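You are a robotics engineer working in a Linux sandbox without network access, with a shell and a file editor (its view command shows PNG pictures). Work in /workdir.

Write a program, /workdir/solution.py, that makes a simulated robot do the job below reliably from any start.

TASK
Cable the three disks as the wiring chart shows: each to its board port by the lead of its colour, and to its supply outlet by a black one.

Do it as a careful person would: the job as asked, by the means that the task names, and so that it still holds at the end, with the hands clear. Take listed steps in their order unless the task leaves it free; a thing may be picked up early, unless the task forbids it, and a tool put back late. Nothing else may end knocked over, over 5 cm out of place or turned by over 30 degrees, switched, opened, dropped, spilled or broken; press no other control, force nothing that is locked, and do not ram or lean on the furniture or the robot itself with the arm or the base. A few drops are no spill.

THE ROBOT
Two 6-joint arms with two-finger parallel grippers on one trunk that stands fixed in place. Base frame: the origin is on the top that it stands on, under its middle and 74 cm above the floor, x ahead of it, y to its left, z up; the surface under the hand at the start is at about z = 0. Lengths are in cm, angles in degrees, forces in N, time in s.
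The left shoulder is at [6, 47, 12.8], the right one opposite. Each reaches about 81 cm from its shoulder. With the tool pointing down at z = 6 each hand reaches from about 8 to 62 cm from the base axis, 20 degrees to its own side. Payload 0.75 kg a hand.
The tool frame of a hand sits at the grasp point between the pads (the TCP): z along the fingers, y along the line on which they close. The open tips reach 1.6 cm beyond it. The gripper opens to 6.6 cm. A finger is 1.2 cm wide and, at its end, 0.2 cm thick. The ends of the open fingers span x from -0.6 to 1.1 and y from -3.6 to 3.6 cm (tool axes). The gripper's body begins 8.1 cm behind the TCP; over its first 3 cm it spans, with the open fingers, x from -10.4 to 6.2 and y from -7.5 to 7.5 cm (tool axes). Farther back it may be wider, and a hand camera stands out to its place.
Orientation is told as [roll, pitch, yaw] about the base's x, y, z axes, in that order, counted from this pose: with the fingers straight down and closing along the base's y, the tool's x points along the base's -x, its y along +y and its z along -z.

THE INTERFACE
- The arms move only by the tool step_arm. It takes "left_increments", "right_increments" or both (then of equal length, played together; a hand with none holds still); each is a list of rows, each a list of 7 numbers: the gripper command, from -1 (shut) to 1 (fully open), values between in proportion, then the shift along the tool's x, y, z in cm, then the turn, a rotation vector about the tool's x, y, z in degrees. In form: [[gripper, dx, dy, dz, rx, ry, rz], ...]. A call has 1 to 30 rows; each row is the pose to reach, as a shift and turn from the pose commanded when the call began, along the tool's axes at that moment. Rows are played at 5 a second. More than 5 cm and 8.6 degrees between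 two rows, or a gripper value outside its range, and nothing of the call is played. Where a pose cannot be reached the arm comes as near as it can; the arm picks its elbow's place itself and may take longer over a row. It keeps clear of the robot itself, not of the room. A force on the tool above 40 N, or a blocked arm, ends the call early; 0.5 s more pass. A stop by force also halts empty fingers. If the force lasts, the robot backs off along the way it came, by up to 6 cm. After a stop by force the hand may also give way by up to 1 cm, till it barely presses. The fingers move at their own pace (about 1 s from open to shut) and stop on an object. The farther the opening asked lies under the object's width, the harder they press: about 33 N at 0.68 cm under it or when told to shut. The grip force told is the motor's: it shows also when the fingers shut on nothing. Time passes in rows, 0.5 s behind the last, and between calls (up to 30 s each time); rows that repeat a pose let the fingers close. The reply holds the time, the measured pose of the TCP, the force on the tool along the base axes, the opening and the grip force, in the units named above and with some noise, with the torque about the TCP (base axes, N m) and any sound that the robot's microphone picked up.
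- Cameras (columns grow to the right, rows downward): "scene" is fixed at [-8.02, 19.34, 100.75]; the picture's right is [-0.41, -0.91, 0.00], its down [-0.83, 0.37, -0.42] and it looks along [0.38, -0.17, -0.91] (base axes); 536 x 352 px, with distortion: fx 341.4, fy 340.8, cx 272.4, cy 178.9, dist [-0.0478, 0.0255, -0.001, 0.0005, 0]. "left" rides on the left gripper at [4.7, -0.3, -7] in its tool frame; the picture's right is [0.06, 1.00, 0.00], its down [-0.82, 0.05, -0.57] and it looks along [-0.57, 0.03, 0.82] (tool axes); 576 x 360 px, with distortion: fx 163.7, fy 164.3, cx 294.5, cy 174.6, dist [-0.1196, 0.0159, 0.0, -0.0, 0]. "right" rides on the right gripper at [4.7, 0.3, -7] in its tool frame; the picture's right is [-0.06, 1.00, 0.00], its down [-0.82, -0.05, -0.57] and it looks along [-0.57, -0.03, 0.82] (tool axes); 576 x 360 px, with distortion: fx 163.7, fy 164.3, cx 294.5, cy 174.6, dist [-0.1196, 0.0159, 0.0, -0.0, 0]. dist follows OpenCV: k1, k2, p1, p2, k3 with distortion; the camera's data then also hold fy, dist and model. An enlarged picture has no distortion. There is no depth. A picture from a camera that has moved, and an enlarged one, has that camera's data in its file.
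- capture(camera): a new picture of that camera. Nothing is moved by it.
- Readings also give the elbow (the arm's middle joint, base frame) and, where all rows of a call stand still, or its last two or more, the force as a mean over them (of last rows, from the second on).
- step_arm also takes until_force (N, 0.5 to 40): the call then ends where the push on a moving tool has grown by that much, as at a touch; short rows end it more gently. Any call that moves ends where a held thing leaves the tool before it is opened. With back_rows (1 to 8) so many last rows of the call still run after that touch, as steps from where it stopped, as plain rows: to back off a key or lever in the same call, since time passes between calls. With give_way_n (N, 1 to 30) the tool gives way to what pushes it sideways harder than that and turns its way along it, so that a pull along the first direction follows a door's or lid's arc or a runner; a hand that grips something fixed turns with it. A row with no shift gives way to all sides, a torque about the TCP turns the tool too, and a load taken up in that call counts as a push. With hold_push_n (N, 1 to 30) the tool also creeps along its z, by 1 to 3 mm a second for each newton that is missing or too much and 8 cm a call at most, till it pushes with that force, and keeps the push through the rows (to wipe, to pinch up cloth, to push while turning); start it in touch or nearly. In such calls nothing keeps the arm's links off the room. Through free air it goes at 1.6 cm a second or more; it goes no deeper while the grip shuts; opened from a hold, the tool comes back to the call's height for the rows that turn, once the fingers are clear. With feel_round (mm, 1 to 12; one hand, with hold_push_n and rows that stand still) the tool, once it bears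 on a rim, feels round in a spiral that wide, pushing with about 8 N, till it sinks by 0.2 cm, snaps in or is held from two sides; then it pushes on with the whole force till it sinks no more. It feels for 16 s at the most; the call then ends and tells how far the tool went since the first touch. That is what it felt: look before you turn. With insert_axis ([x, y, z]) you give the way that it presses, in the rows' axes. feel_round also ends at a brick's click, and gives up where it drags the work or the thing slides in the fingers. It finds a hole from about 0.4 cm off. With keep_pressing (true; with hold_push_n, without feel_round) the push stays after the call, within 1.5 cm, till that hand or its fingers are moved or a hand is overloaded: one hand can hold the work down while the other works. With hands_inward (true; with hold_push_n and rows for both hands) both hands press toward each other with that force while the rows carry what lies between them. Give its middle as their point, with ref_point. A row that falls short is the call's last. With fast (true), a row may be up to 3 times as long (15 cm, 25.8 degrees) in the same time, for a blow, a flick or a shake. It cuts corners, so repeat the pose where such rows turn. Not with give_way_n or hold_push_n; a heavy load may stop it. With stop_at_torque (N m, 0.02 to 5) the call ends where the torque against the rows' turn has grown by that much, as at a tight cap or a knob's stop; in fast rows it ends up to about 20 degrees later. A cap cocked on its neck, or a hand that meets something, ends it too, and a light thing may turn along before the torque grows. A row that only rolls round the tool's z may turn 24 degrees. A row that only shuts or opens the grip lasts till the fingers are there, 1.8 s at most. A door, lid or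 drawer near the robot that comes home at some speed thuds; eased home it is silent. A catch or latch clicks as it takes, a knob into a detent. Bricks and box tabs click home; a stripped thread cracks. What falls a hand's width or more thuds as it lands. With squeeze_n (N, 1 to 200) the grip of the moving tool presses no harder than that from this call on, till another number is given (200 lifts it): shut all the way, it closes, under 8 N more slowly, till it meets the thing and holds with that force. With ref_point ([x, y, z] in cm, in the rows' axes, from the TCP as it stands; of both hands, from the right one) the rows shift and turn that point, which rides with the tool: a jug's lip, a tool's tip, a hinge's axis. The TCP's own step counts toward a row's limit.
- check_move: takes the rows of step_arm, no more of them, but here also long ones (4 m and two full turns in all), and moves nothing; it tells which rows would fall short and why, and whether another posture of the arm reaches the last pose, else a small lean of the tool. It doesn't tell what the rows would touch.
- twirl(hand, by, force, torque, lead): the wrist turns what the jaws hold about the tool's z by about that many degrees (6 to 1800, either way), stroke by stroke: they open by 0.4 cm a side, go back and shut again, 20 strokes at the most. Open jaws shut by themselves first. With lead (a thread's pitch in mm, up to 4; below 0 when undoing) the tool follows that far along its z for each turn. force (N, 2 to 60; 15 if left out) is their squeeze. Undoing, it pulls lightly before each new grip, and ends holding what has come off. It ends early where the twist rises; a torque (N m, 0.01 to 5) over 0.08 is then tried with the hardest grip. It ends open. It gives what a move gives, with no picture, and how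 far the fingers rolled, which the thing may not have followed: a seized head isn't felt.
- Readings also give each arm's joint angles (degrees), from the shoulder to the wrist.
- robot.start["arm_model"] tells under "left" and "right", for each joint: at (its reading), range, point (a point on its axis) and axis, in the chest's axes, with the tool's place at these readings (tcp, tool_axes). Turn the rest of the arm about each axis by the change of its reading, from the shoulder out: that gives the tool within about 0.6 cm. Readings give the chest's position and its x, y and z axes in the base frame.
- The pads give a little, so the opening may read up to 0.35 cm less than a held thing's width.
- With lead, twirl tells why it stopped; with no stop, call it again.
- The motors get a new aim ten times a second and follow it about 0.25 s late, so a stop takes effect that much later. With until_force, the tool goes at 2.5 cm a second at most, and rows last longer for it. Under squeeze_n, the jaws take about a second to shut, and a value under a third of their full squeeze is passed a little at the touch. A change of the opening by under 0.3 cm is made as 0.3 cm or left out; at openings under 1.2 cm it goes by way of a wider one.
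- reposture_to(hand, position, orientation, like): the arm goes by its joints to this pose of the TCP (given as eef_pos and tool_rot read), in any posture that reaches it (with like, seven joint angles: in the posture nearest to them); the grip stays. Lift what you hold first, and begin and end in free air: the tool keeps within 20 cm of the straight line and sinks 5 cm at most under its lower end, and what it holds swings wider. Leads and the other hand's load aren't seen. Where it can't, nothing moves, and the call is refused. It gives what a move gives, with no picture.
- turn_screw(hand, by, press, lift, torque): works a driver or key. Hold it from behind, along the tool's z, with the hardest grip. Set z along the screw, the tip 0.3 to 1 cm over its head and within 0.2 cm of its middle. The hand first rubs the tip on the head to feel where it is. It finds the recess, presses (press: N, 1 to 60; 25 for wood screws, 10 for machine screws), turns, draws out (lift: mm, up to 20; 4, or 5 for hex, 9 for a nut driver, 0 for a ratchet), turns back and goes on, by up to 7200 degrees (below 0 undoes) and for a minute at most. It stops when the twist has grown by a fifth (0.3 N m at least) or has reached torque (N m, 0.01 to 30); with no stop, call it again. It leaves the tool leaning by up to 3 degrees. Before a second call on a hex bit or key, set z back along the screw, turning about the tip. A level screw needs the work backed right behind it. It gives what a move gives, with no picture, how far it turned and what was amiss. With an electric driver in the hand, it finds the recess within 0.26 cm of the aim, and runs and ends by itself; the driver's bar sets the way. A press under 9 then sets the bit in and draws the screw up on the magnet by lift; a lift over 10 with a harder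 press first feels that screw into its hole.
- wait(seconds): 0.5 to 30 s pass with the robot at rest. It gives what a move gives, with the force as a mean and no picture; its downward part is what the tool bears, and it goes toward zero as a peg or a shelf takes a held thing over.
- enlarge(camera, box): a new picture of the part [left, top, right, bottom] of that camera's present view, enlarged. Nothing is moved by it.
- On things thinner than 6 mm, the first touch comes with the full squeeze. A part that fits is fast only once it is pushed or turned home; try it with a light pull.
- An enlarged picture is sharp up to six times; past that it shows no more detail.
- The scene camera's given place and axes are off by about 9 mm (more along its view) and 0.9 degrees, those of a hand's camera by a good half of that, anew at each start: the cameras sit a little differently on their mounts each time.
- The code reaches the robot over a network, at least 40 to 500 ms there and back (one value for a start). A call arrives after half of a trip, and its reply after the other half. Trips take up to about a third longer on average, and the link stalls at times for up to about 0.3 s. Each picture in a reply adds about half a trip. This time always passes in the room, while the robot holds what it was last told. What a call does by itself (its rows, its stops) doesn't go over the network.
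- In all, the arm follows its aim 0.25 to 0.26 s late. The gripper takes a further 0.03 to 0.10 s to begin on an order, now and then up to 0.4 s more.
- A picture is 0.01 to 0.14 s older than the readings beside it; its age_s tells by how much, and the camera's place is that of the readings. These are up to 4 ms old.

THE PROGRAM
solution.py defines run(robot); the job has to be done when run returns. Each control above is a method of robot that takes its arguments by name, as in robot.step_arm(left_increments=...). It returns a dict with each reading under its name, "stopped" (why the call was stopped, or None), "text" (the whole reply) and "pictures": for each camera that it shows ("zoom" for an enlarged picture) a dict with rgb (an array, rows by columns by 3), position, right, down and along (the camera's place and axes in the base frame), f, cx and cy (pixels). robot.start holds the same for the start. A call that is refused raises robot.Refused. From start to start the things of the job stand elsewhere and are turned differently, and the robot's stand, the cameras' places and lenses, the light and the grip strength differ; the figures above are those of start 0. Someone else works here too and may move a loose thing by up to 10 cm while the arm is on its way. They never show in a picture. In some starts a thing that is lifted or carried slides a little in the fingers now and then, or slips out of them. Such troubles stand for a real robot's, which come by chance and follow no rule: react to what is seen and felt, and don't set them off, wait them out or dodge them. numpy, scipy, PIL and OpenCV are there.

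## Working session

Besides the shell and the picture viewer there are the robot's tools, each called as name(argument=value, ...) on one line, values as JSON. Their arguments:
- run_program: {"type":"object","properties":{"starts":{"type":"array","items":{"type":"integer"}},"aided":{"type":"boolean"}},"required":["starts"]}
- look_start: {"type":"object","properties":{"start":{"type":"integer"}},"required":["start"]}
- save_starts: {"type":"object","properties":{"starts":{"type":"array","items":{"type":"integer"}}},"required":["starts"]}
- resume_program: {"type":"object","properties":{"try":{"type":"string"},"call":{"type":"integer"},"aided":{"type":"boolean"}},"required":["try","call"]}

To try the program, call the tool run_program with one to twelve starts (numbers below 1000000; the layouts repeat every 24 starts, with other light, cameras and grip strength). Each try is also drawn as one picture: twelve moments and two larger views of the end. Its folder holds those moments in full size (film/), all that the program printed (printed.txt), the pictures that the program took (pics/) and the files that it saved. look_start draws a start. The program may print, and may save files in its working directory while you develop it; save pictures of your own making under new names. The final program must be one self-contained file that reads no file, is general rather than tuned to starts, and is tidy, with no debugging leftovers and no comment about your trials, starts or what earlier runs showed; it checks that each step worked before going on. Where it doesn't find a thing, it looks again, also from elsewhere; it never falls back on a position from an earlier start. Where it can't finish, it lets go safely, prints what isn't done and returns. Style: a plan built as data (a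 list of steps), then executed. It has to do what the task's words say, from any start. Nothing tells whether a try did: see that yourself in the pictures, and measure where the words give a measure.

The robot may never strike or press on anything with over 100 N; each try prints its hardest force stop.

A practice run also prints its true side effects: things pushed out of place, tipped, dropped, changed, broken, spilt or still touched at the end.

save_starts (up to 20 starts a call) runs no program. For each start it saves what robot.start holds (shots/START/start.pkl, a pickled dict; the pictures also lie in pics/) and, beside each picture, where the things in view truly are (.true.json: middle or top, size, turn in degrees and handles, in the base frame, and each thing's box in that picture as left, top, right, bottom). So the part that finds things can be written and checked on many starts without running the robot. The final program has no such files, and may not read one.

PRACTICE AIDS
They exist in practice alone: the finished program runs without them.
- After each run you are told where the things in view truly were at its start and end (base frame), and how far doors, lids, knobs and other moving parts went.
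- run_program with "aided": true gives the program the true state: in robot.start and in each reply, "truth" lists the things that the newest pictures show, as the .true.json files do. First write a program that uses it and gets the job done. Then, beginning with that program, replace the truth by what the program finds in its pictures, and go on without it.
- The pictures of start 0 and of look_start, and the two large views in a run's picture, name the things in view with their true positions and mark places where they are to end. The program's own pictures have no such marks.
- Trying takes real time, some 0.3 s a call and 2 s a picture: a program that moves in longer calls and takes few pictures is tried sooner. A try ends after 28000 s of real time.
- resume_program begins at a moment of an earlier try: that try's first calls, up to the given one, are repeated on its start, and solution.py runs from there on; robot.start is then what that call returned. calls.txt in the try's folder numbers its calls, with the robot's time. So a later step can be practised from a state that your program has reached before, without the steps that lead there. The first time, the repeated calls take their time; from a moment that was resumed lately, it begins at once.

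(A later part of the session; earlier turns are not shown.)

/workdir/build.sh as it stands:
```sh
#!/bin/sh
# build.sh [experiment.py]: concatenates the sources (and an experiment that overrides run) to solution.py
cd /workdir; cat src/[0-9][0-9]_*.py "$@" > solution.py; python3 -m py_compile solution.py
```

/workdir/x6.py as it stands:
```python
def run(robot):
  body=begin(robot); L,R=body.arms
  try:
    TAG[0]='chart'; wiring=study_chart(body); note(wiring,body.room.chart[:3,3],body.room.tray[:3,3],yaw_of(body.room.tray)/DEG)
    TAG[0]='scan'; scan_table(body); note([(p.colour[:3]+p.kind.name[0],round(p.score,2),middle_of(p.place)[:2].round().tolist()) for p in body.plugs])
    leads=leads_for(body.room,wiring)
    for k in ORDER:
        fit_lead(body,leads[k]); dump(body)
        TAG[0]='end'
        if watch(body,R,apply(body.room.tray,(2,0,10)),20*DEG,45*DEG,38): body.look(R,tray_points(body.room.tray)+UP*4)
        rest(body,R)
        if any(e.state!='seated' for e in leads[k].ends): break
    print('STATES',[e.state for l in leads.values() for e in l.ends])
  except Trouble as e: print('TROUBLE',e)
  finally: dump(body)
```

```bash
cd /workdir && cat src/60_body* src/65_survey* src/70_lead*
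```

```text
# ---------------------------------------------------------------- moving and looking

def cube(centre, half):
    return np.asarray(centre, float) + np.array(list(itertools.product((-1, 1), repeat=3))) * half


def timed(paths, speed):
    """Rows along paths, a dict of corners in joint angles, that start and end gently."""
    count = len(next(iter(paths.values())))
    at = np.linspace(0, count - 1, max(60, 3 * count))

    def rows_at(marks):
        return {arm: np.column_stack([np.interp(marks, np.arange(count), column) for column in np.transpose(corners)])
                for arm, corners in paths.items()}

    cost = np.full(len(at) - 1, 1e-6)
    for arm, rows in rows_at(at).items():
        _, _, tcp, R = arm.chain.links(rows)
        turn = np.linalg.norm(np.diff(R, axis=0), axis=(1, 2)) / math.sqrt(2)
        cost = np.max([cost, np.linalg.norm(np.diff(tcp, axis=0), axis=1) / speed, turn / (6.5 * DEG),
                       np.abs(np.diff(rows, axis=0)).max(1) / (9 * DEG)], axis=0)
    total = np.r_[0, np.cumsum(cost)]
    t = np.linspace(0, 1, math.ceil(total[-1] * 1.4) + 1)[1:]
    return rows_at(np.interp((t - 0.4 * np.sin(2 * math.pi * t) / (2 * math.pi)) * total[-1], total, at))


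class Body:
    """Both arms, with the moves and looks that the job is made of."""

    def __init__(self, robot):
        self.robot = robot
        self.left, self.right = self.arms = [Arm(side, robot.start) for side in ("left", "right")]
        self.room, self.sightings, self.plugs = Room(self.arms), [], []

    def other(self, arm):
        return self.right if arm is self.left else self.left

    def call(self, control, **arguments):
        """Use one of the robot's controls, and take in the readings of its reply."""
        try:
            reply = getattr(self.robot, control)(**arguments)
        except self.robot.Refused as refusal:
            raise Trouble(f"{control} was refused: {refusal}") from refusal
        if "left_eef_pos" in reply:
            for arm in self.arms:
                arm.read(reply)
        return reply

    def synchronise(self, arm):
        """Give the arm a known command: the pose in which it is."""
        reading = arm.reading
        turn = Rotation.from_matrix(reading[:3, :3] @ pointing(0, 0)).as_euler("xyz", degrees=True)
        arm.take_command_from_reading()
        self.call("reposture_to", hand=arm.side, position=reading[:3, 3].tolist(), orientation=turn.tolist())

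    def play(self, paths, hold=0):
        """Play rows of true joint angles. Raises Trouble if the robot stops on the way."""
        paths = {arm: np.vstack([rows] + [rows[-1]] * hold) for arm, rows in paths.items()}
        for first in range(0, len(next(iter(paths.values()))), 30):
            parts = {arm: arm.rows(rows[first:first + 30]) for arm, rows in paths.items()}
            reply = self.call("step_arm", **{f"{arm.side}_increments": rows for arm, (rows, _) in parts.items()})
            for arm, (_, states) in parts.items():
                arm.told, arm.lead, arm.command = states[-1]
            if reply["stopped"]:
                for arm in paths:
                    arm.take_command_from_reading()
                raise Trouble(f"the arm stopped: {reply['stopped']}")
        for arm in paths:
            if np.abs(arm.joints - arm.told).max() > 20 * DEG:
                arm.told, arm.lead = arm.nearest_to_joints(arm.command), np.zeros(6)
        return reply

    def travel(self, *choices):
        """Take arms round whatever is in the way to the first of these goals that they can get to.

        A goal is a dict of joint angles."""
        for goals in choices:
            corners = self.room.way(goals)
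            if corners is not None:
                self.play(timed(corners, 2.5 if any(arm.opening == 0 for arm in goals) else 3.2), hold=1)
                return goals
        raise Trouble("there is no free way for the arm")

    def glide(self, arm, *hands, speed=2.5):
        """Move the hand on straight lines through these poses."""
        path = arm.track(hands, slack=0.3)
        if path is None:
            raise Trouble(f"the {arm.side} arm can't reach")
        return self.play(timed({arm: path}, speed), hold=1)

    def nudge(self, arm, goal, speed=1.2):
        """Move the hand by what it lacks to this pose."""
        return self.glide(arm, goal @ inverse(arm.hand) @ arm.hand_at(arm.aim), speed=speed)

    def grip(self, arm, opening):
        arm.opening = float(np.clip(opening, 0, OPEN))
        row = [arm.opening / OPEN * 2 - 1] + [0.0] * 6
        self.call("step_arm", **{f"{arm.side}_increments": [row] * 3})

    def wait(self, seconds):
        self.call("wait", seconds=seconds)

    def look(self, arm, points=None, box=None):
        """An enlarged picture of these points, with the fingers and the other arm marked as covering."""
        data = self.call("enlarge", camera=arm.side, box=box or arm.frame(points))["pictures"]["zoom"]
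        arm.reading = camera_pose(data) @ inverse(arm.given_mount)
        picture = Picture(data, arm.hand @ arm.mount)
        arm.cover_fingers(picture)
        other = self.other(arm)
        centres, radii = spheres(other, (other.joints + other.offsets)[None])
        for local, radius in zip(apply(inverse(picture.camera), centres[0]), radii):
            if local[2] > max(radius + 1, 0.3 * np.linalg.norm(local)):
                size = (radius + 0.4) * picture.f * np.linalg.norm(local) / local[2] ** 2
                cv2.circle(picture.covered, picture.pixels(local).round().astype(int).tolist(), round(size), 1, -1)
        return picture

    def free_posture(self, arm, hands, margin):
        """The joint angles for the first of these poses that is in reach and in free space."""
        for hand in hands:
            for angles in arm.postures(hand):
                if self.room.margins({arm: angles[None]}).min() > margin:
                    return angles
        return None


# ---------------------------------------------------------------- getting to know the place

FINGER_BOX = [186, 66, 402, 201]
REST = np.array([12, -22, 105, 0, 88, 12]) * DEG


def rest(body, *arms):
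    body.travel({arm: REST + arm.offsets for arm in arms})


def outward(arm):
    """The azimuth from the middle of the table to the arm's own side."""
    return -arm.chain.sign * 90 * DEG


def watch(body, arm, target, azimuth, pitch, distance):
    """Bring the camera to about this view of a target. Tells whether there is such a view."""
    hands = (arm.watching(target, azimuth + turn * DEG, pitch + tilt * DEG, distance * stretch)
             for stretch in (1, 1.2, 0.85, 1.45) for tilt in (0, -12, 12, -25, 25)
             for turn in (0, -20, 20, -45, 45, -75, 75))
    angles = body.free_posture(arm, hands, 1.0)
    if angles is not None:
        body.travel({arm: angles})
    return angles is not None


def sight_tray(body, arm, picture):
    """Find the tray in a picture and use that to correct the arm's model. Tells whether it did."""
    room, share = body.room, 0.0
    if any(sighting[0] is arm for sighting in body.sightings):
        slide, _ = best_slide(TRAY, picture, inverse(picture.camera) @ room.tray, 32)
        turn = pose(rotation=rot(np.array([-slide[1], slide[0], 0]) / picture.f))
        tray, share = fit_shape(TRAY, [(picture, picture.camera)], picture.camera @ turn @ inverse(picture.camera) @ room.tray,
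                                np.array([1, 1, 1, 2 * DEG, 2 * DEG, 2 * DEG]), (9, 7, 5, 4, 3, 2, 2))
    if share < 0.55:
        tray, share = find_tray(picture, picture.on_level(picture.size / 2, 4)[:2])
    if share < 0.55:
        return False
    body.sightings.append((arm, arm.reading, arm.joints, inverse(picture.camera) @ tray))
    room.tray = calibrate(body.arms, body.sightings, tray if room.tray is None else room.tray)
    return True


def tray_points(tray):
    return apply(tray, cube((0, 0, 6), (12, 17, 6)))


def locate_tray(body):
    """Look for the tray from above, in one place after another."""
    for arm, x, y in ((body.right, 28, -8), (body.left, 28, 4), (body.right, 28, -24), (body.left, 28, 18),
                      (body.right, 16, -14), (body.left, 16, 8), (body.right, 40, -14)):
        if watch(body, arm, (x, y, 0), 0, 0, 40):
            if sight_tray(body, arm, body.look(arm, cube((x, y, 0), (13, 34, 0)))):
                return
            rest(body, arm)
    raise Trouble("the tray is nowhere to be seen")


def learn_arm(body, arm):
    """Look at the tray and at the fingers in several postures, and correct the arm's model by that."""
    side, fingers, seen = -arm.chain.sign, [], 0
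    rest(body, body.other(arm))
    for target, azimuth, pitch, distance in (
            ((-3, 0, 3), -20 * side, 12, 32), ((-2, 2 * side, 4), -55 * side, 28, 28), ((0, 1 * side, 4), 90 * side, -32, 32),
            ((1, 4 * side, 5), -8 * side, 42, 25), ((-2, 0, 4), 50 * side, -10, 30)):
        tray = body.room.tray
        if watch(body, arm, apply(tray, target), yaw_of(tray) + azimuth * DEG, pitch * DEG, distance):
            seen += sight_tray(body, arm, body.look(arm, tray_points(tray)))
            fingers.append(body.look(arm, box=FINGER_BOX))
    if seen < 2:
        raise Trouble(f"the {arm.side} camera doesn't find the tray")
    arm.find_mount(fingers)
    body.room.tray = calibrate(body.arms, body.sightings, body.room.tray)


def study_chart(body):
    """Find the chart behind the tray and return the wiring that it shows."""
    room = body.room
    for arm, y, azimuth, pitch, distance in ((body.right, -5, 5, 48, 40), (body.left, 0, -10, 48, 40),
                                             (body.right, -12, 0, 60, 34), (body.left, 6, -20, 60, 34),
                                             (body.right, 4, 20, 36, 34), (body.left, -8, -30, 36, 34)):
        rest(body, body.other(arm))
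        card = (room.tray @ pose((21, y, 0)) if room.chart is None else room.chart) @ CARD
        if watch(body, arm, apply(card, (0, -14, 0)), yaw_of(room.tray) + azimuth * DEG, pitch * DEG, distance):
            picture = body.look(arm, apply(card, cube((0, -14, 0), (30 if room.chart is None else 21, 13, 0))))
            chart = find_chart(picture, yaw_of(room.tray))
            if chart is not None:
                room.chart, wiring = chart, read_chart(picture, chart)
                if wiring:
                    return wiring
    raise Trouble("the wiring chart can't be read")


def scan(body, arm, centre, turn=0):
    """Look at a part of the table and note the plugs that lie there."""
    if not watch(body, arm, centre, outward(arm) + turn * DEG, -12 * DEG, 36):
        return
    picture = body.look(arm, cube(centre, (16, 13, 0)))

    def free(point):
        sight = np.linspace(point, picture.camera[:3, 3], 30)
        return point[0] > TABLE_EDGE and body.room.distances(sight).min() > 0

    for plug in plugs_on_table(picture, ("red", "yellow", "blue", "black"), centre, (40, 34), free):
        same = [old for old in body.plugs if np.linalg.norm(middle_of(old.place) - middle_of(plug.place)) < 1.5]
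        if plug.score > max([0.42] + [old.score for old in same]):
            body.plugs = [old for old in body.plugs if not any(old is other for other in same)] + [plug]


def scan_table(body, wanted=None, turn=0):
    """Look round the tray for plugs: everywhere, or till one of the wanted colour is found."""
    body.plugs = []
    for arm in body.arms if wanted != "black" else body.arms[::-1]:
        rest(body, body.other(arm))
        for x, y in ((-18, 14), (-2, 28), (22, 25)):
            scan(body, arm, apply(body.room.tray, (x, -arm.chain.sign * y, 0)) * (1, 1, 0), turn)
        if any(plug.colour == wanted for plug in body.plugs):
            return


# ---------------------------------------------------------------- leads

CABLE = 28.0  # from the back of one plug to the back of the other
STUB = 3.0  # how far a cable runs on straight from a plug or from the fingers
CLAMPED = 4.0  # from the back of a plug to where its cable is clamped
# A cable that is led through these directions, on the side of the plug's nose, winds round the fingers.
WINDING = rot_y(np.arange(62, 180, 20) * DEG)[:, :, 2]


def seat(x, y, top):
    """The pose in the tray's frame of a plug that is home in the socket with its mouth here."""
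    return pose((x, y, top - NOSE), pointing(0, 0))


class End:
    """One end of a lead.

    Its state is lying, hanging, seated, held (so that it can be put in), lifted (held otherwise),
    clamped (held by the cable) or loose (free while the other end is seated). place is the plug's
    pose: in the hand of the arm that has it, if there is one."""

    def __init__(self, name, colour, kind, socket):
        self.name, self.colour, self.kind, self.socket = name, colour, kind, socket
        self.become("lying")

    def become(self, state, arm=None, place=None):
        self.state, self.arm, self.place = state, arm, place
        if arm is not None:
            arm.load = apply(place, (0, 0, -1))

    @property
    def plug(self):
        return self.place if self.arm is None else self.arm.hand @ self.place

    @property
    def looks(self):
        """The plug's shape as it shows."""
        return self.kind.sunk() if self.state == "seated" else self.kind

    @property
    def used(self):
        """The length of cable between the plug and the anchor."""
        return STUB + CLAMPED * (self.state == "clamped")

    def anchor(self, paths):
        """The point from which the cable runs free, at each row of paths."""
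        point = apply(self.place, (0, 0, -LENGTH - self.used))
        if self.arm is None:
            return point[None]
        _, _, tcp, R = self.arm.chain.links(np.atleast_2d(paths.get(self.arm, self.arm.aim)))
        return tcp + R @ apply(self.arm.bend, point)

    def unwound(self, paths, target):
        """How far the cable, led to target, is from winding round the fingers at each row of paths."""
        _, _, tcp, R = self.arm.chain.links(paths[self.arm])
        away = np.einsum("ri,rij->rj", target - tcp, R) * (np.sign(self.place[0, 2]), 1, 1)
        return (np.arccos((away @ WINDING.T).max(1) / np.linalg.norm(away, axis=1)) / DEG - 32) / 5


class Lead:
    """A lead, with its end for the disk first."""

    def __init__(self, room, *ends):
        self.room, self.ends, self.colour = room, ends, ends[0].colour
        self.name = f"the {self.colour} lead from {ends[0].name} to {ends[1].name}"
        self.failures = collections.Counter()

    def other(self, end):
        return self.ends[end is self.ends[0]]

    def arch(self):
        """Boxes in the tray's frame in which the cable stands when both ends are seated."""
        return [(x - 2, x + 2, y - 2, y + 2, 0, 21) for x, y in np.linspace(*(end.socket[:2, 3] for end in self.ends), 5)]

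    def slack(self, paths):
        """How far the lead is, at each row of paths, from being taut, caught or wound round a hand."""
        margins = [np.full(len(next(iter(paths.values()))), 9.0)]
        fixed = [end for end in self.ends if end.arm or end.state == "seated"]
        if len(fixed) == 2:
            a, b = (end.anchor(paths) for end in fixed)
            for end, target in zip(fixed, (b, a)):
                if end.arm in paths:
                    margins += [CABLE - 1 - fixed[0].used - fixed[1].used - np.linalg.norm(b - a, axis=1),
                                end.unwound(paths, target)]
        elif fixed and fixed[0].arm:
            a = fixed[0].anchor(paths)
            b = a - UP * (CABLE + LENGTH - fixed[0].used)
            if fixed[0].arm in paths:
                margins += [self.room.distances(np.maximum(b, (-99, -99, 5)), True) - 4, b[:, 2] - 3,
                            fixed[0].unwound(paths, b)]
        else:
            return margins[0]
        line = a[:, None] + np.linspace(0, 1, 12)[:, None] * (b - a)[:, None]
        for arm in set(paths) - {end.arm for end in fixed}:
            centres, radii = spheres(arm, paths[arm])
            margins.append((np.linalg.norm(centres[:, None] - line[:, :, None], axis=3) - radii).min((1, 2)) - 2)
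        return np.min(np.broadcast_arrays(*margins), axis=0)


def leads_for(room, wiring):
    """The leads, by disk and kind, for wiring, which tells each disk's colour, board port and supply outlet."""
    leads = {}
    for disk, (colour, port, outlet) in wiring.items():
        y = DISK_Y[disk - 1]
        leads[disk, "data"] = Lead(room, End(f"the data socket of disk {disk}", colour, DATA, seat(DISK_X, y + 1.8, 11.99)),
                                   End(f"board port {port}", colour, DATA, seat(0, PORT_Y[port - 1], 2.65)))
        leads[disk, "power"] = Lead(room, End(f"the power socket of disk {disk}", "black", WIDE, seat(DISK_X, y - 1.4, 11.99)),
                                    End(f"supply outlet {outlet}", "black", THICK, seat(-2.05, OUTLET_Y[outlet - 1], 7.96)))
    return leads
```

```bash
cd /workdir && cat src/75_taking* src/80_plugging*
```

```text
# ---------------------------------------------------------------- taking hold of a lead

SLANT = 50 * DEG  # between the fingers and a plug that they hold
HELD_SPREAD = (0.3, 0.2, 0.3, 3 * DEG, 4 * DEG, 2 * DEG)
CLOSE_SPREAD = (0.5, 0.5, 0.5, 5 * DEG, 3 * DEG, 4 * DEG)
HALF_TURN = pose(rotation=rot_z(math.pi))


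def gripping(slant=SLANT, depth=0.25, turned=False):
    """The hand's pose in the frame of a plug, with the pads on its narrow sides."""
    R = rot_y(-slant) @ rot_z(math.pi * turned)
    return pose(np.array([-depth, 0, -NOSE - 1.15]) - R[:, 2] * TIP, R)


def upright(middle, azimuth):
    """The pose of a plug with its nose down, for a hand that points toward the azimuth."""
    return pose(middle, pointing(azimuth, 0)) @ inverse(MIDDLE)


def backed(hand, distance):
    return hand @ pose((0, 0, -distance))


def raised(T, height):
    return shifted(T, UP * height)


def around(place, half):
    return apply(place @ MIDDLE, cube((0, 0, 0), half))


def straight_to(arm, hand, start):
    """Joint angles along a straight line from the pose start to the pose hand, or None."""
    paths = (arm.track([start], angles) for angles in arm.postures(hand))
    return next((path[::-1] for path in paths if path is not None), None)


def ease(angles):
    """0 for postures well away from a straight elbow and a straight wrist, below 0 near them."""
    angles = np.atleast_2d(angles) / DEG
    return min(angles[:, 2].min() - 45, 0) / 8 + min(np.abs(angles[:, 4]).min() - 20, 0) / 10


def check_hold(body, end):
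    """See that the plug is in the fingers, and where."""
    arm = end.arm
    if end.state != "clamped" and abs(arm.width - end.kind.width + 0.12) > 0.3:
        raise Trouble(f"the {arm.side} hand has no good hold of the plug")
    picture = body.look(arm, around(end.plug, (0.6, 2.2, 2.3)))
    spread = CLOSE_SPREAD if end.state == "clamped" else HELD_SPREAD
    place, share = refit_plug(picture, end.colour, end.kind, end.plug, spread, 0.9)
    note("hold", arm.width, share, difference(end.plug, place) / U6)
    if share < 0.4:
        raise Trouble(f"the plug isn't where the {arm.side} hand should have it")
    end.become(end.state, arm, inverse(arm.hand) @ place)


def at_rest(body, arm, end, place, spread, error):
    """The pose of a plug within error of place, once two sightings agree; else the mean of several."""
    seen = [place]
    while len(seen) < 7:
        picture = body.look(arm, around(seen[-1], (0.6, 1.8 + error, 1.8 + error)))
        place, share = refit_plug(picture, end.colour, end.looks, seen[-1], spread, error)
        note("close in", share, difference(seen[-1], place) / U6)
        if share < 0.4:
            raise Trouble("the plug isn't where it was")
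        if np.linalg.norm(middle_of(place) - middle_of(seen[-1])) < 0.25:
            return place
        seen.append(place)
        error = max(error, 1.2)
        body.wait(0.7)
    return shifted(place, np.mean([middle_of(T) for T in seen[1:]], 0) - middle_of(place))


def close_in(body, arm, end, place, grip, spread):
    """Bring the open fingers to a plug, looking again on the way, and shut them. Returns its pose."""
    path = straight_to(arm, place @ grip, backed(place @ grip, 7))
    if path is None:
        raise Trouble(f"the {arm.side} arm can't reach the plug")
    body.travel({arm: path[0]})
    for distance, error in ((2.0, 1.5), (0.0, 0.9)):
        place = at_rest(body, arm, end, place, spread, error)
        body.nudge(arm, backed(place @ grip, distance))
    note("at grasp", difference(place @ grip, arm.hand) / U6)
    body.grip(arm, 0)
    return place


def withdraw(body, arm, opening):
    """Open the fingers and draw the hand back."""
    body.grip(arm, opening)
    arm.load, hand = np.zeros(3), arm.hand_at(arm.aim)
    body.glide(arm, backed(hand, 3), raised(backed(hand, 6), 3), speed=2.0)


def lift(body, end):
    """Raise a plug straight up, as far as that goes, till the other end is off the table."""
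    arm, plug = end.arm, end.arm.hand_at(end.arm.aim) @ end.place
    inward = unit((arm.chain.shoulder - plug[:3, 3]) * (1, 1, 0))
    for height, shift, tilt in itertools.product((40, 32, 24, 16, 10), (0, 8, -8, 16), (50, 25, 0)):
        high = pose(plug[:3, 3] + inward * shift * height / 40 + UP * height, plug[:3, :3] @ rot_y(tilt * height / 40 * DEG))
        hands = [T @ inverse(end.place) for T in (raised(plug, 7), high)]
        path = arm.track(hands)
        if path is not None and body.room.clearance({arm: path[5:]}).min() > 1:
            return body.glide(arm, *hands, speed=2.0)
    raise Trouble(f"the {arm.side} arm can't lift the lead")


def pick(body, lead, end, arm, plug, grip, state):
    """Pick a plug off the table, and lift it till the other one hangs."""
    rest(body, body.other(arm))
    nearest = sorted((other for other in body.plugs if other.colour == plug.colour),
                     key=lambda other: gap(other.place, plug.place)[0])
    body.plugs = [other for other in body.plugs if not any(other is near for near in nearest[:2])]
    arm.opening = end.kind.width + 1.4
    place = close_in(body, arm, end, plug.place, grip, LYING_SPREAD)
    end.become(state, arm, inverse(arm.hand) @ place)
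    lead.other(end).become("hanging")
    check_hold(body, end)
    lift(body, end)


def dangling(body, end):
    """Joint angles, best first, in which a hand points down over the table, high enough for its lead to hang."""
    room, arm, found = body.room, end.arm, []
    for x, y, turn in itertools.product((-17, -21, -25), (6, 12, 18, 24), (0, -30, 30)):
        point = np.array([apply(room.tray, (x, 0, 0))[0], -arm.chain.sign * y, CABLE + 8])
        for angles in arm.postures(pose(point, pointing(turn * DEG - outward(arm), 8 * DEG)))[:1]:
            margin = min(room.distances(point * (1, 1, 0.2), True) - 6, point[0] - TABLE_EDGE - 10, 2)
            found.append((margin + ease(angles) - np.abs(angles - arm.aim).sum() / 2, angles))
    return room.best_first(found)[:5]


def meeting_places(body, end):
    """Joint angles, best first, in which a hand holds its plug nose up so that the other one hangs
    before the other hand, each with the pose that this plug should then have."""
    room, holder, taker, found = body.room, end.arm, body.other(end.arm), []
    for x, y, z, turn in itertools.product((-17, -21, -25), (0, 6, 12, 18, -8), (11, 17), (0, -20, 20, -40, 40)):
        point = np.array([apply(room.tray, (x, 0, 0))[0], holder.chain.sign * y, z])
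        azimuth = outward(holder) + turn * DEG
        top = pose(point + UP * (CABLE + LENGTH + 2) - heading(azimuth) * 4.4, pointing(azimuth, -150 * DEG))
        holds = holder.postures(top @ inverse(end.place))
        takes = [taker.postures(upright(point, azimuth + k * DEG) @ gripping()) for k in (-25, 0, 25)]
        if holds and all(takes):
            takes = np.array([postures[0] for postures in takes])
            margin = min(room.clearance({taker: takes}, True).min(), room.distances(point) - 4,
                         room.apart({holder: holds[0], taker: takes}).min() - 3)
            backdrop = room.backdrop(point + UP - heading(azimuth) * 0.6, point) if end.colour == "black" else 9
            merit = ease(takes) + ease(holds[0]) + min(margin, 4) + min(backdrop, 9) / 3
            found.append((merit - abs(turn) / 40 - abs(y - 6) / 30 - z / 15, (holds[0], upright(point, azimuth))))
    return room.best_first(found)


def hang(body, lead, end):
    """Hold one end up so that the other hangs still before the other hand."""
    rest(body, body.other(end.arm))
    if end.plug[2, 2] < -0.5:
        body.travel(*({end.arm: angles} for angles in dangling(body, end)))
    meetings = meeting_places(body, end)[:5]
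    reached = body.travel(*({end.arm: angles} for angles, _ in meetings))[end.arm]
    lead.other(end).become("hanging", None, next(place for angles, place in meetings if angles is reached))
    note("meeting", middle_of(lead.other(end).place), yaw_of(lead.other(end).place) / DEG, reached / DEG)
    body.wait(2)


def find_hanging(body, end, arm):
    """Find a plug that hangs, from views with plain table behind it."""
    room, middle, azimuth = body.room, middle_of(end.place), yaw_of(end.place) + math.pi
    views, pictures, best = [], [], (0.0, None)
    for turn, pitch in itertools.product(range(-60, 61, 20), (12, 25, 38)):
        hand = arm.watching(middle, azimuth + turn * DEG, pitch * DEG, 23)
        angles, eye = body.free_posture(arm, [hand], 0.0), (hand @ arm.mount)[:3, 3]
        if angles is not None:
            backdrop = room.backdrop(eye, middle) if end.colour == "black" else 9
            views.append((min(backdrop, 9) - abs(turn) / 20 + pitch / 15, (angles, unit(eye - middle))))
    for angles, direction in room.best_first(views):
        if len(pictures) == 5 or best[0] > 0.4:
            break
        if all(direction @ unit(picture.camera[:3, 3] - middle) < math.cos(24 * DEG) for picture in pictures):
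            body.travel({arm: angles})
            pictures.append(body.look(arm, cube(middle, 4.5)))
            for earlier in pictures[-3:-1]:
                found = hanging_plug([earlier, pictures[-1]], end.colour, end.kind, end.place, 6.0)
                note("hanging", found[0], middle_of(found[1]) - middle, found[1][:3, 2], wrap(yaw_of(found[1]) - azimuth, math.pi) / DEG)
                best = max(best, found, key=lambda fit: fit[0])
    if best[0] < 0.3:
        raise Trouble("the hanging plug is nowhere to be seen")
    return best[1]


def find_in_reach(body, lead, end, arm, grip):
    """Hang a plug before a hand and find it; if it faces an awkward way, turn it."""
    holder = lead.other(end).arm
    hang(body, lead, lead.other(end))
    for _ in range(3):
        place = find_hanging(body, end, arm)
        path = straight_to(arm, place @ grip, backed(place @ grip, 7))
        if path is not None and body.room.clearance({arm: path}).min() > 1.5 and ease(path) > -1.6:
            return place
        turn = np.clip(wrap(yaw_of(end.place) - yaw_of(place)), -50 * DEG, 50 * DEG)
        about = pose(middle_of(end.place), rot_z(turn)) @ pose(-middle_of(place))
        rest(body, arm)
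        body.glide(holder, about @ holder.hand_at(holder.aim), speed=1.5)
        body.wait(3)
    raise Trouble(f"the {arm.side} arm can't get at the hanging plug")


def turn_over(body, lead, end, arm):
    """Turn a plug from nose up to nose down, pointing at the other hand so that no cable winds round the fingers."""
    target, found = lead.other(end).anchor({})[0], []
    for pitch, turn, distance in itertools.product((50, 65, 35), (0, -20, 20, -40, 40), (12, 10)):
        hand = backed(pose(target, pointing(turn * DEG - outward(arm), pitch * DEG)), distance)
        for before in arm.postures(hand @ HALF_TURN)[:1]:
            for after in arm.postures(hand, before):
                margin = body.room.margins({arm: np.linspace(before, after, 9)}).min()
                found.append((min(margin, 1) - abs(turn) / 60 - np.abs(after).sum() / 9, (before, after)))
    if not found:
        raise Trouble(f"the {arm.side} arm can't turn its plug over")
    for angles in body.room.best_first(found)[0]:
        body.travel({arm: angles})


def take(body, lead, end, arm):
    """Take a plug that hangs from the other hand by the whole lead."""
    place = find_in_reach(body, lead, end, arm, gripping())
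    arm.opening = end.kind.width + 2.6
    place = close_in(body, arm, end, place, gripping(), CLOSE_SPREAD)
    end.become("held", arm, inverse(arm.hand) @ place)
    check_hold(body, end)


def clamp(body, lead, end, arm):
    """Take the cable just above a plug that hangs from the other hand."""
    R = rot_y(-66 * DEG)
    grip = pose(np.array([0, 0, -LENGTH - CLAMPED]) - R[:, 2] * 0.4, R)
    place = find_in_reach(body, lead, end, arm, grip)
    arm.opening = 4.0
    place = close_in(body, arm, end, place, grip, CLOSE_SPREAD)
    end.become("clamped", arm, inverse(arm.hand) @ place)
    check_hold(body, end)


def pass_over(body, lead, end, arm):
    """Take a plug that hangs just below the other hand's fingers, which then let go."""
    room, giver, found = body.room, end.arm, []
    other = lead.other(end)
    xs, zs = ((-2, -6, -10), (14, 17, 20, 24)) if other.state == "seated" else ((-17, -22), (26, 30))
    for x, y, z, turn in itertools.product(xs, (0, -5, 5, -10, 10), zs, (0, -20, 20, -40, 40)):
        plug = upright(apply(room.tray, (x, other.socket[1, 3] + y, z)), -outward(arm) + turn * DEG)
        gives, takes = giver.postures(plug @ HALF_TURN @ inverse(end.place)), arm.postures(plug @ gripping())
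        if gives and takes:
            goals = {giver: gives[0], arm: takes[0]}
            margin = min(room.clearance(goals)[0] - 2, lead.slack({giver: gives[0][None]})[0])
            backdrop = room.backdrop((plug @ gripping() @ arm.mount)[:3, 3], middle_of(plug))
            merit = ease(gives[0]) + ease(takes[0]) + 3 * min(margin, 1) + min(room.clearance(goals, True)[0], 1)
            found.append((merit + min(backdrop, 5) / 3, {giver: gives[0]}))
    body.travel(*room.best_first(found)[:5])
    check_hold(body, end)
    arm.opening = end.kind.width + 2.6
    place = close_in(body, arm, end, end.plug @ HALF_TURN, gripping(), CLOSE_SPREAD)
    if abs(arm.width - end.kind.width + 0.12) > 0.3:
        withdraw(body, arm, 4.0)
        raise Trouble(f"the {arm.side} hand has missed the plug")
    end.become("held", arm, inverse(arm.hand) @ place)
    withdraw(body, giver, 3.0)
    rest(body, giver)


def let_go(body, lead, end, arm):
    """Let go of one end, so that it hangs from the other hand or from the other end's socket."""
    keeper, hand = lead.other(end), arm.hand_at(arm.aim)
    if keeper.arm:
        choices = []
        for angles in dangling(body, keeper):
            beside = backed(pose(keeper.anchor({keeper.arm: angles})[0], hand[:3, :3]), 12)
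            choices += [{keeper.arm: angles, arm: posture} for posture in arm.postures(beside)[:1]]
        body.travel(*choices)
    end.become("hanging" if keeper.arm else "loose")
    withdraw(body, arm, OPEN if keeper.arm else end.kind.width + 1.5)
    rest(body, arm)


# ---------------------------------------------------------------- plugging in

PUSH = 30  # newtons
SEATED_SPREAD = (0.03, 0.08, 0.4, 3 * DEG, 3 * DEG, 1 * DEG)
HOME = 0.2  # a plug that stands out of its socket by more than this isn't home


def way_in(room, arm, end, place):
    """Joint angles from above a socket down to where a plug at this place in the hand is home, or None."""
    hand = room.tray @ end.socket @ inverse(place)
    path = straight_to(arm, hand, raised(hand, NOSE + 5))
    return path if path is not None and room.clearance({arm: path[-1]}, opening=3.0)[0] > 0.1 else None


def well_held(end):
    """Whether a plug sits in the fingers so that it can be pushed home."""
    tip = apply(inverse(end.place), (0, 0, TIP))
    slant = math.atan2(end.place[0, 2], end.place[2, 2])
    return abs(tip[0]) < 0.75 and -LENGTH < tip[2] < -NOSE - 0.5 and 30 * DEG < slant < 72 * DEG


def waiting_postures(room, lead, end, arm, path):
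    """Joint angles, best first, in which a hand keeps its end of a lead close by while the other
    arm goes along path."""
    waiter, anchor, found = end.arm, lead.other(end).anchor({arm: path[-1]})[0], []
    for x, y, z, turn in itertools.product((0, -5, -10), (10, 13, 16, 19), (0, 5, 10), (0, 35, 70)):
        point = anchor + room.tray[:3, :3] @ (x, -waiter.chain.sign * y, z)
        plug = pose(point - UP * (LENGTH + end.used), pointing(waiter.chain.sign * (90 - turn) * DEG, 0))
        for angles in waiter.postures(plug @ inverse(end.place))[:1]:
            paths = {arm: path[[0, -1]], waiter: np.array([angles] * 2)}
            margin = min(room.apart(paths).min() - 2.5, room.clearance({waiter: angles})[0] - 2, lead.slack(paths).min())
            if margin > -1:
                merit = 2 * min(margin, 1.5) + min(room.clearance({waiter: angles}, True)[0], 1) / 3 + ease(angles)
                found.append((merit - np.abs(angles - waiter.aim).sum() / 2, angles))
    return room.best_first(found)


def sight_socket(body, arm, end, plug):
    """The pose that a plug would have when home, as the hand's camera tells it."""
    tray = body.room.tray
    picture = body.look(arm, apply(tray @ end.socket, cube((-3, 0, 0), (3, 9, 4))))
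    picture.cover(around(plug, (0.6, end.kind.width / 2 + 0.1, 1.6)))
    seen, share = fit_shape(TRAY, [(picture, picture.camera)], tray, np.array([0.3] * 3 + [0.6 * DEG] * 3),
                            (9, 7, 5, 4, 3, 2, 2))
    picture.e.update(tray=seen)
    note("socket", share, difference(tray @ end.socket, seen @ end.socket) / U6)
    if share < 0.35:
        raise Trouble(f"{end.name} can't be seen")
    return seen @ end.socket


def line_up(body, arm, end):
    """Bring a plug's nose just over its socket. Returns the pose that it will have when home."""
    socket = body.room.tray @ end.socket
    body.nudge(arm, raised(socket, NOSE + 1.2) @ inverse(end.place))
    check_hold(body, end)
    if not well_held(end):
        raise Trouble("the plug has slid in the fingers")
    socket = sight_socket(body, arm, end, end.plug)
    for height in (0.55, 0.4, 0.3, 0.3, 0.3):
        body.nudge(arm, raised(socket, NOSE + height) @ inverse(end.place))
        note("err", difference(socket, end.plug) / U6)
        if np.linalg.norm(difference(socket, end.plug)[:2]) < 0.09:
            break
    return socket


def press(body, arm, end, angles, force):
    """Keep the hand at these joint angles while it pushes its plug down with a force."""
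    goal = arm.bearing(angles, end.place[:3, 3], -UP * force)
    body.play(timed({arm: [arm.aim, goal]}, 0.5), hold=2)


def draw_out(body, arm, end, socket):
    """Pull a plug up, harder and harder, till it is clear of its socket."""
    out = -difference(socket, end.plug)[2]
    angles = arm.postures(raised(arm.hand_at(arm.aim), max(NOSE + 0.5 - out, 0.5)), slack=0)[0]
    for force in (2, 10, 18, 26, 32):
        press(body, arm, end, angles, -force)
        note("pull", force, difference(socket, end.plug) / U6, arm.force)
        if -difference(socket, end.plug)[2] > NOSE + 0.1:
            return
    raise Trouble(f"the plug doesn't come out of {end.name}")


def standing_out(body, arm, end, socket):
    """By how much a plug stands out of its socket; infinite if it isn't seen there."""
    picture, kind = body.look(arm, around(socket, (0.6, 3.2, 3.2))), end.kind.sunk()
    covered = picture.covered.copy()
    picture.cover(apply(socket, corners_of((-0.6, 0.6, -kind.width / 2 - 0.1, kind.width / 2 + 0.1, -LENGTH - 1, -NOSE - 0.25))))
    tray, seen = fit_shape(TRAY, [(picture, picture.camera)], socket @ inverse(end.socket),
                           np.array([0.2] * 3 + [0.1 * DEG] * 3), (12, 9, 7, 5, 3, 2))
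    picture.covered, socket = covered, tray @ end.socket
    place, share = max((fit_plug(kind, [picture], raised(socket, out), SEATED_SPREAD, 0.2) for out in (0.05, 0.4, 0.8)),
                       key=lambda fit: fit[1])
    d = difference(socket, place)
    picture.e.update(place=place, tray=tray, kind=end.kind.name, socket=end.socket)
    note("stands out", share, seen, d / U6)
    return -d[2] if share > 0.4 and d[2] < 0.3 else math.inf


def plug_in(body, lead, end, arm):
    """Put a plug into its socket and let go; the other hand follows if it has the other end."""
    room, other = body.room, lead.other(end)
    path = way_in(room, arm, end, end.place)
    if path is None:
        end.state = "lifted"
        raise Trouble(f"the {arm.side} arm can't reach {end.name}")
    if other.arm:
        for each in lead.ends:
            if each.plug[2, 2] > 0.3:
                turn_over(body, lead, each, each.arm)
        path = way_in(room, arm, end, end.place)
        body.travel(*({arm: path[0], other.arm: angles} for angles in waiting_postures(room, lead, other, arm, path)[:5]))
    else:
        body.travel({arm: path[0]})
    for _ in range(3):
        socket = line_up(body, arm, end)
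        above, height = arm.hand_at(arm.aim), -difference(socket, end.plug)[2]
        entered, home = (arm.postures(raised(above, out - height), slack=0.3)[0] for out in (0.45, 0.05))
        for angles, force in ((entered, 4), (entered, 10), (home, 20), (home, 31), (home, 2)):
            try:
                press(body, arm, end, angles, force)
            except Trouble as e:
                print(e)
            note("push", force, difference(socket, end.plug) / U6, arm.force)
        if standing_out(body, arm, end, socket) < HOME:
            break
        draw_out(body, arm, end, socket)
    else:
        raise Trouble(f"the plug doesn't go into {end.name}")
    end.become("seated", None, socket)
    withdraw(body, arm, end.kind.width + 0.6)
    room.wiring += lead.arch() * (other.state == "seated")
    rest(body, arm)


def unplug(body, lead, end, arm):
    """Pull a plug out of its socket again, so that the other end hangs from it."""
    rest(body, body.other(arm))
    arm.opening = end.kind.width + 1.0
    place = close_in(body, arm, end, end.place, gripping(), SEATED_SPREAD + np.array([0.3, 0.3, 0, 0, 0, 0]))
    if abs(arm.width - end.kind.width + 0.12) > 0.3:
        raise Trouble(f"the {arm.side} hand has missed the plug")
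    end.become("held", arm, inverse(arm.hand) @ place)
    lead.other(end).become("hanging")
    draw_out(body, arm, end, place)
    body.glide(arm, raised(arm.hand_at(arm.aim), 10))
    check_hold(body, end)
```

```bash
cd /workdir && cat src/90_plan* src/95_job* src/45_chart*; ./build.sh xlib.py x6.py
```

```text
# ---------------------------------------------------------------- the plan

Step = collections.namedtuple("Step", "action end arm details", defaults=((),))
TABLE_GRIPS = ((50, False), (58, False), (68, False), (90, False), (90, True), (112, True), (130, True))


def ways_to_pick(body, lead):
    """The steps that pick up one of the plugs seen, each with its cost."""
    for plug, arm, (slant, turned) in itertools.product(body.plugs, body.arms, TABLE_GRIPS):
        grip = gripping(slant * DEG, plug.kind.thickness / 2 - 0.07 - 0.52 * abs(math.cos(slant * DEG)), turned)
        ends = [end for end in lead.ends if (end.colour, end.kind) == (plug.colour, plug.kind)]
        path = straight_to(arm, plug.place @ grip, backed(plug.place @ grip, 7)) if ends else None
        if path is not None:
            centres, radii = spheres(arm, path, plug.kind.width + 1.4)
            margin = (body.room.distances(centres, True) - radii).min()
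            if margin > 0.5 and (centres[..., 2] - radii).min() > -0.4:
                cost = slant / 40 - ease(path) - min(margin, 3) / 2 - 3 * min(plug.score, 0.6)
                for end in ends:
                    usable = not turned and slant < 70 and way_in(body.room, arm, end, inverse(grip)) is not None
                    yield cost + body.room.random.normal(0, 0.2 * body.room.doubt), Step(pick, end, arm, (plug, grip, "held" if usable else "lifted"))


def plan_lead(body, lead):
    """The cheapest list of steps that gets both ends of a lead from where they are into their sockets."""
    paths = {(arm, end): way_in(body.room, arm, end, inverse(gripping())) for arm in body.arms for end in lead.ends}

    def moves(states):
        """Each step that can come next, with its cost and the new states of the ends that it changes."""
        free = [arm for arm in body.arms if all(arm is not holder for _, holder in states.values())]
        if all(state == "lying" for state, _ in states.values()):
            for cost, step in ways_to_pick(body, lead):
                yield cost, step, {step.end: (step.details[2], step.arm), lead.other(step.end): ("hanging", None)}
        for end, (state, arm) in states.items():
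            other = states[lead.other(end)][0]
            for taker in free:
                if state == "hanging" and other != "clamped":
                    yield 2, Step(take, end, taker), {end: ("held", taker)}
                    yield 2, Step(clamp, end, taker), {end: ("clamped", taker)}
                if state == "clamped":
                    yield 4, Step(pass_over, end, taker), {end: ("held", taker)}
                if state == "seated" and other == "loose" and paths[taker, end] is not None:
                    yield (2 - 3 * ease(paths[taker, end]), Step(unplug, end, taker),
                           {end: ("held", taker), lead.other(end): ("hanging", None)})
            if arm and other in ("held", "lifted"):
                yield 3, Step(let_go, end, arm), {end: ("hanging", None)}
            if arm and other == "seated":
                yield 12, Step(let_go, end, arm), {end: ("loose", None)}
            if state == "held" and other in ("held", "clamped", "seated") and paths[arm, end] is not None:
                cost = 1 - 3 * ease(paths[arm, end]) + 6 * (other != "seated" and end is lead.ends[1])
                yield cost, Step(plug_in, end, arm), {end: ("seated", None)}

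    open_plans, visited = [(0.0, {end: (end.state, end.arm) for end in lead.ends}, [])], []
    while open_plans:
        open_plans.sort(key=lambda plan: -plan[0])
        total, states, steps = open_plans.pop()
        if all(state == "seated" for state, _ in states.values()):
            return steps
        if states not in visited:
            visited.append(states)
            open_plans += [(total + cost + 0.7 * lead.failures[step[:3]], {**states, **changes}, steps + [step])
                           for cost, step, changes in moves(states)]
    raise Trouble("there is no way to fit it")


# ---------------------------------------------------------------- the job

TRIES = 8
# Disks and kinds of lead, in the order in which standing cables are least in the hands' way.
ORDER = ((2, "data"), (2, "power"), (3, "data"), (1, "power"), (1, "data"), (3, "power"))


def attempt(action, *arguments):
    """Tells whether an action went through without trouble."""
    try:
        action(*arguments)
    except Trouble as trouble:
        print(f"{action.__name__}: {trouble}")
        return False
    return True


def free_hand(body, arm):
    """Open a hand that has nothing to hold, and take it out of the way."""
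    if arm.opening < OPEN:
        attempt(withdraw, body, arm, max(arm.opening, arm.width + 1.0))
    attempt(rest, body, arm)


def take_stock(body, lead):
    """Find out what the hands still hold after a trouble."""
    body.wait(1)
    for end in lead.ends:
        if end.arm and not any(attempt(check_hold, body, end) for _ in range(2)):
            end.become("hanging")
        elif end.state == "held" and not well_held(end):
            end.state = "lifted"
    for end in lead.ends:
        other = lead.other(end)
        if not (end.arm or end.state == "seated"):
            end.become("hanging" if other.arm else "loose" if other.state == "seated" else "lying")
    for arm in body.arms:
        if all(end.arm is not arm for end in lead.ends):
            free_hand(body, arm)


def put_down(body, lead):
    """Lay down whatever the hands hold of a lead."""
    for end in lead.ends:
        arm = end.arm
        if arm and lead.other(end).state != "hanging":
            attempt(let_go, body, lead, end, arm)
        elif arm and attempt(body.travel, *({arm: angles} for angles in dangling(body, end))):
            attempt(body.glide, arm, raised(arm.hand_at(arm.aim), 6 - arm.hand[2, 3]))
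        if end.arm:
            end.become("lying")
            free_hand(body, arm)


def fit_lead(body, lead):
    """Get both ends of a lead into their sockets, planning anew after each trouble."""
    room, step = body.room, None
    room.lead = lead
    for room.doubt in range(TRIES):
        try:
            if room.doubt and all(end.state == "lying" for end in lead.ends):
                scan_table(body, lead.colour, (0, 35, -35)[(room.doubt - 1) % 3])
            for step in plan_lead(body, lead):
                note(step.action.__name__.upper(), step.arm.side, step.end.name, len(LOG)); TAG[0] = step.action.__name__
                step.action(body, lead, step.end, step.arm, *step.details)
            break
        except Trouble as trouble:
            print(f"{lead.name}: {trouble}")
            if step:
                lead.failures[step[:3]] += 1
            take_stock(body, lead)
    put_down(body, lead)
    room.lead, room.doubt = None, 0
# ---------------------------------------------------------------- the wiring chart

# The chart's frame lies on the table under the middle of the card's lower edge, with x to the back.
# On the card, x runs to the right from there and y downward.
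CARD = pose((0, 0, 6.95), pointing(0, 60 * DEG) @ rot_z(-90 * DEG))
STAND = (0, 17, -21.3, 21.3, 0, 7)
SHEET = (-21.2, 21.2, -30.4, 0, 0, 3)
GREEN_FIELD = (-20.0, -1.3, -9.2, -1.25)
FIELDS = [GREEN_FIELD, (1.3, 20.0, -9.2, -1.25)] + [(x - 4.65, x + 4.65, -25.9, -20.2) for x in (-12.7, 0, 12.7)]
DATA_LINES, POWER_LINES = (-14.85, -2.15, 10.55), (-10.6, 2.1, 14.8)
PORT_LINES, OUTLET_LINES = (-17.45, -12.8, -8.1), (5.5, 11.5, 17.5)
LINES_FROM, LINES_TO = -19.3, -9.5
INKS = {"paper": (1, 1, 1), "black": (0.25, 0.25, 0.25), "red": (0.9, 0.35, 0.3),
        "yellow": (1, 0.88, 0.35), "blue": (0.35, 0.55, 0.9)}


def chart_shape():
    shape = Shape()
    for field in FIELDS:
        corners = apply(CARD, level_rectangle(*field, 0))
        for a, b in outline(list(corners)):
            shape.add([(a, b)], tuple(a + b - corners.mean(0)))
    return shape


CHART = chart_shape()


def find_chart(picture, yaw):
    """The chart's pose, or None. It is sought round each patch of the green of its board field."""
    _, _, stats, centres = cv2.connectedComponentsWithStats(colour_masks(picture)["green"].astype(np.uint8))
    field = apply(CARD, np.mean(level_rectangle(*GREEN_FIELD, 0), 0))
    spread, fits = np.array([1.5, 1.5, 0.3, 0.5 * DEG, 1 * DEG, 5 * DEG]), [(None, 0.55)]
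    for centre in centres[1:][stats[1:, cv2.CC_STAT_AREA] > 600]:
        for turn in range(-30, 31, 5):
            guess = pose(picture.on_level(centre, field[2]), rot_z(yaw + turn * DEG)) @ pose(-field)
            fits.append(fit_shape(CHART, [(picture, picture.camera)], guess, spread, (16, 12, 8, 5, 3, 2, 2)))
    return max(fits, key=lambda fit: fit[1])[0]


def read_chart(picture, chart):
    """For each disk its lead's colour, its board port and its supply outlet; None if that isn't clear."""
    step, size = 0.1, (400, round((LINES_TO - LINES_FROM) / 0.1))
    flat, _ = picture.flat(picture.rgb, chart @ CARD @ pose((0, (LINES_FROM + LINES_TO) / 2, 0)), size, step)
    tint = flat / np.maximum(cv2.morphologyEx(cv2.blur(flat, (3, 3)), cv2.MORPH_CLOSE, disc(9)), 1.0)
    label = np.argmin([np.linalg.norm(tint - value, axis=2) for value in INKS.values()], axis=0)
    inks = {name: cv2.dilate(np.uint8(label == k), disc(3)) for k, name in enumerate(INKS)}

    def joined(colour, start, end):
        """How completely a line runs down from start, across, and down again to end."""
        a, b = (round(x / step + size[0] / 2) for x in (start, end))
        ink = inks[colour]
        return max(min(ink[:row, a].mean(), ink[row, min(a, b):max(a, b) + 1].mean(), ink[row:, b].mean())
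                   for row in range(4, size[1] - 4, 2))

    orders = list(itertools.permutations(range(3)))
    data = max((min(map(joined, colours, DATA_LINES, np.take(PORT_LINES, order))), colours, order)
               for colours in itertools.permutations(("red", "yellow", "blue")) for order in orders)
    power = max((min(map(joined, ["black"] * 3, POWER_LINES, np.take(OUTLET_LINES, order))), order) for order in orders)
    if min(data[0], power[0]) < 0.8:
        return None
    return {disk + 1: (data[1][disk], data[2][disk] + 1, power[1][disk] + 1) for disk in range(3)}
```

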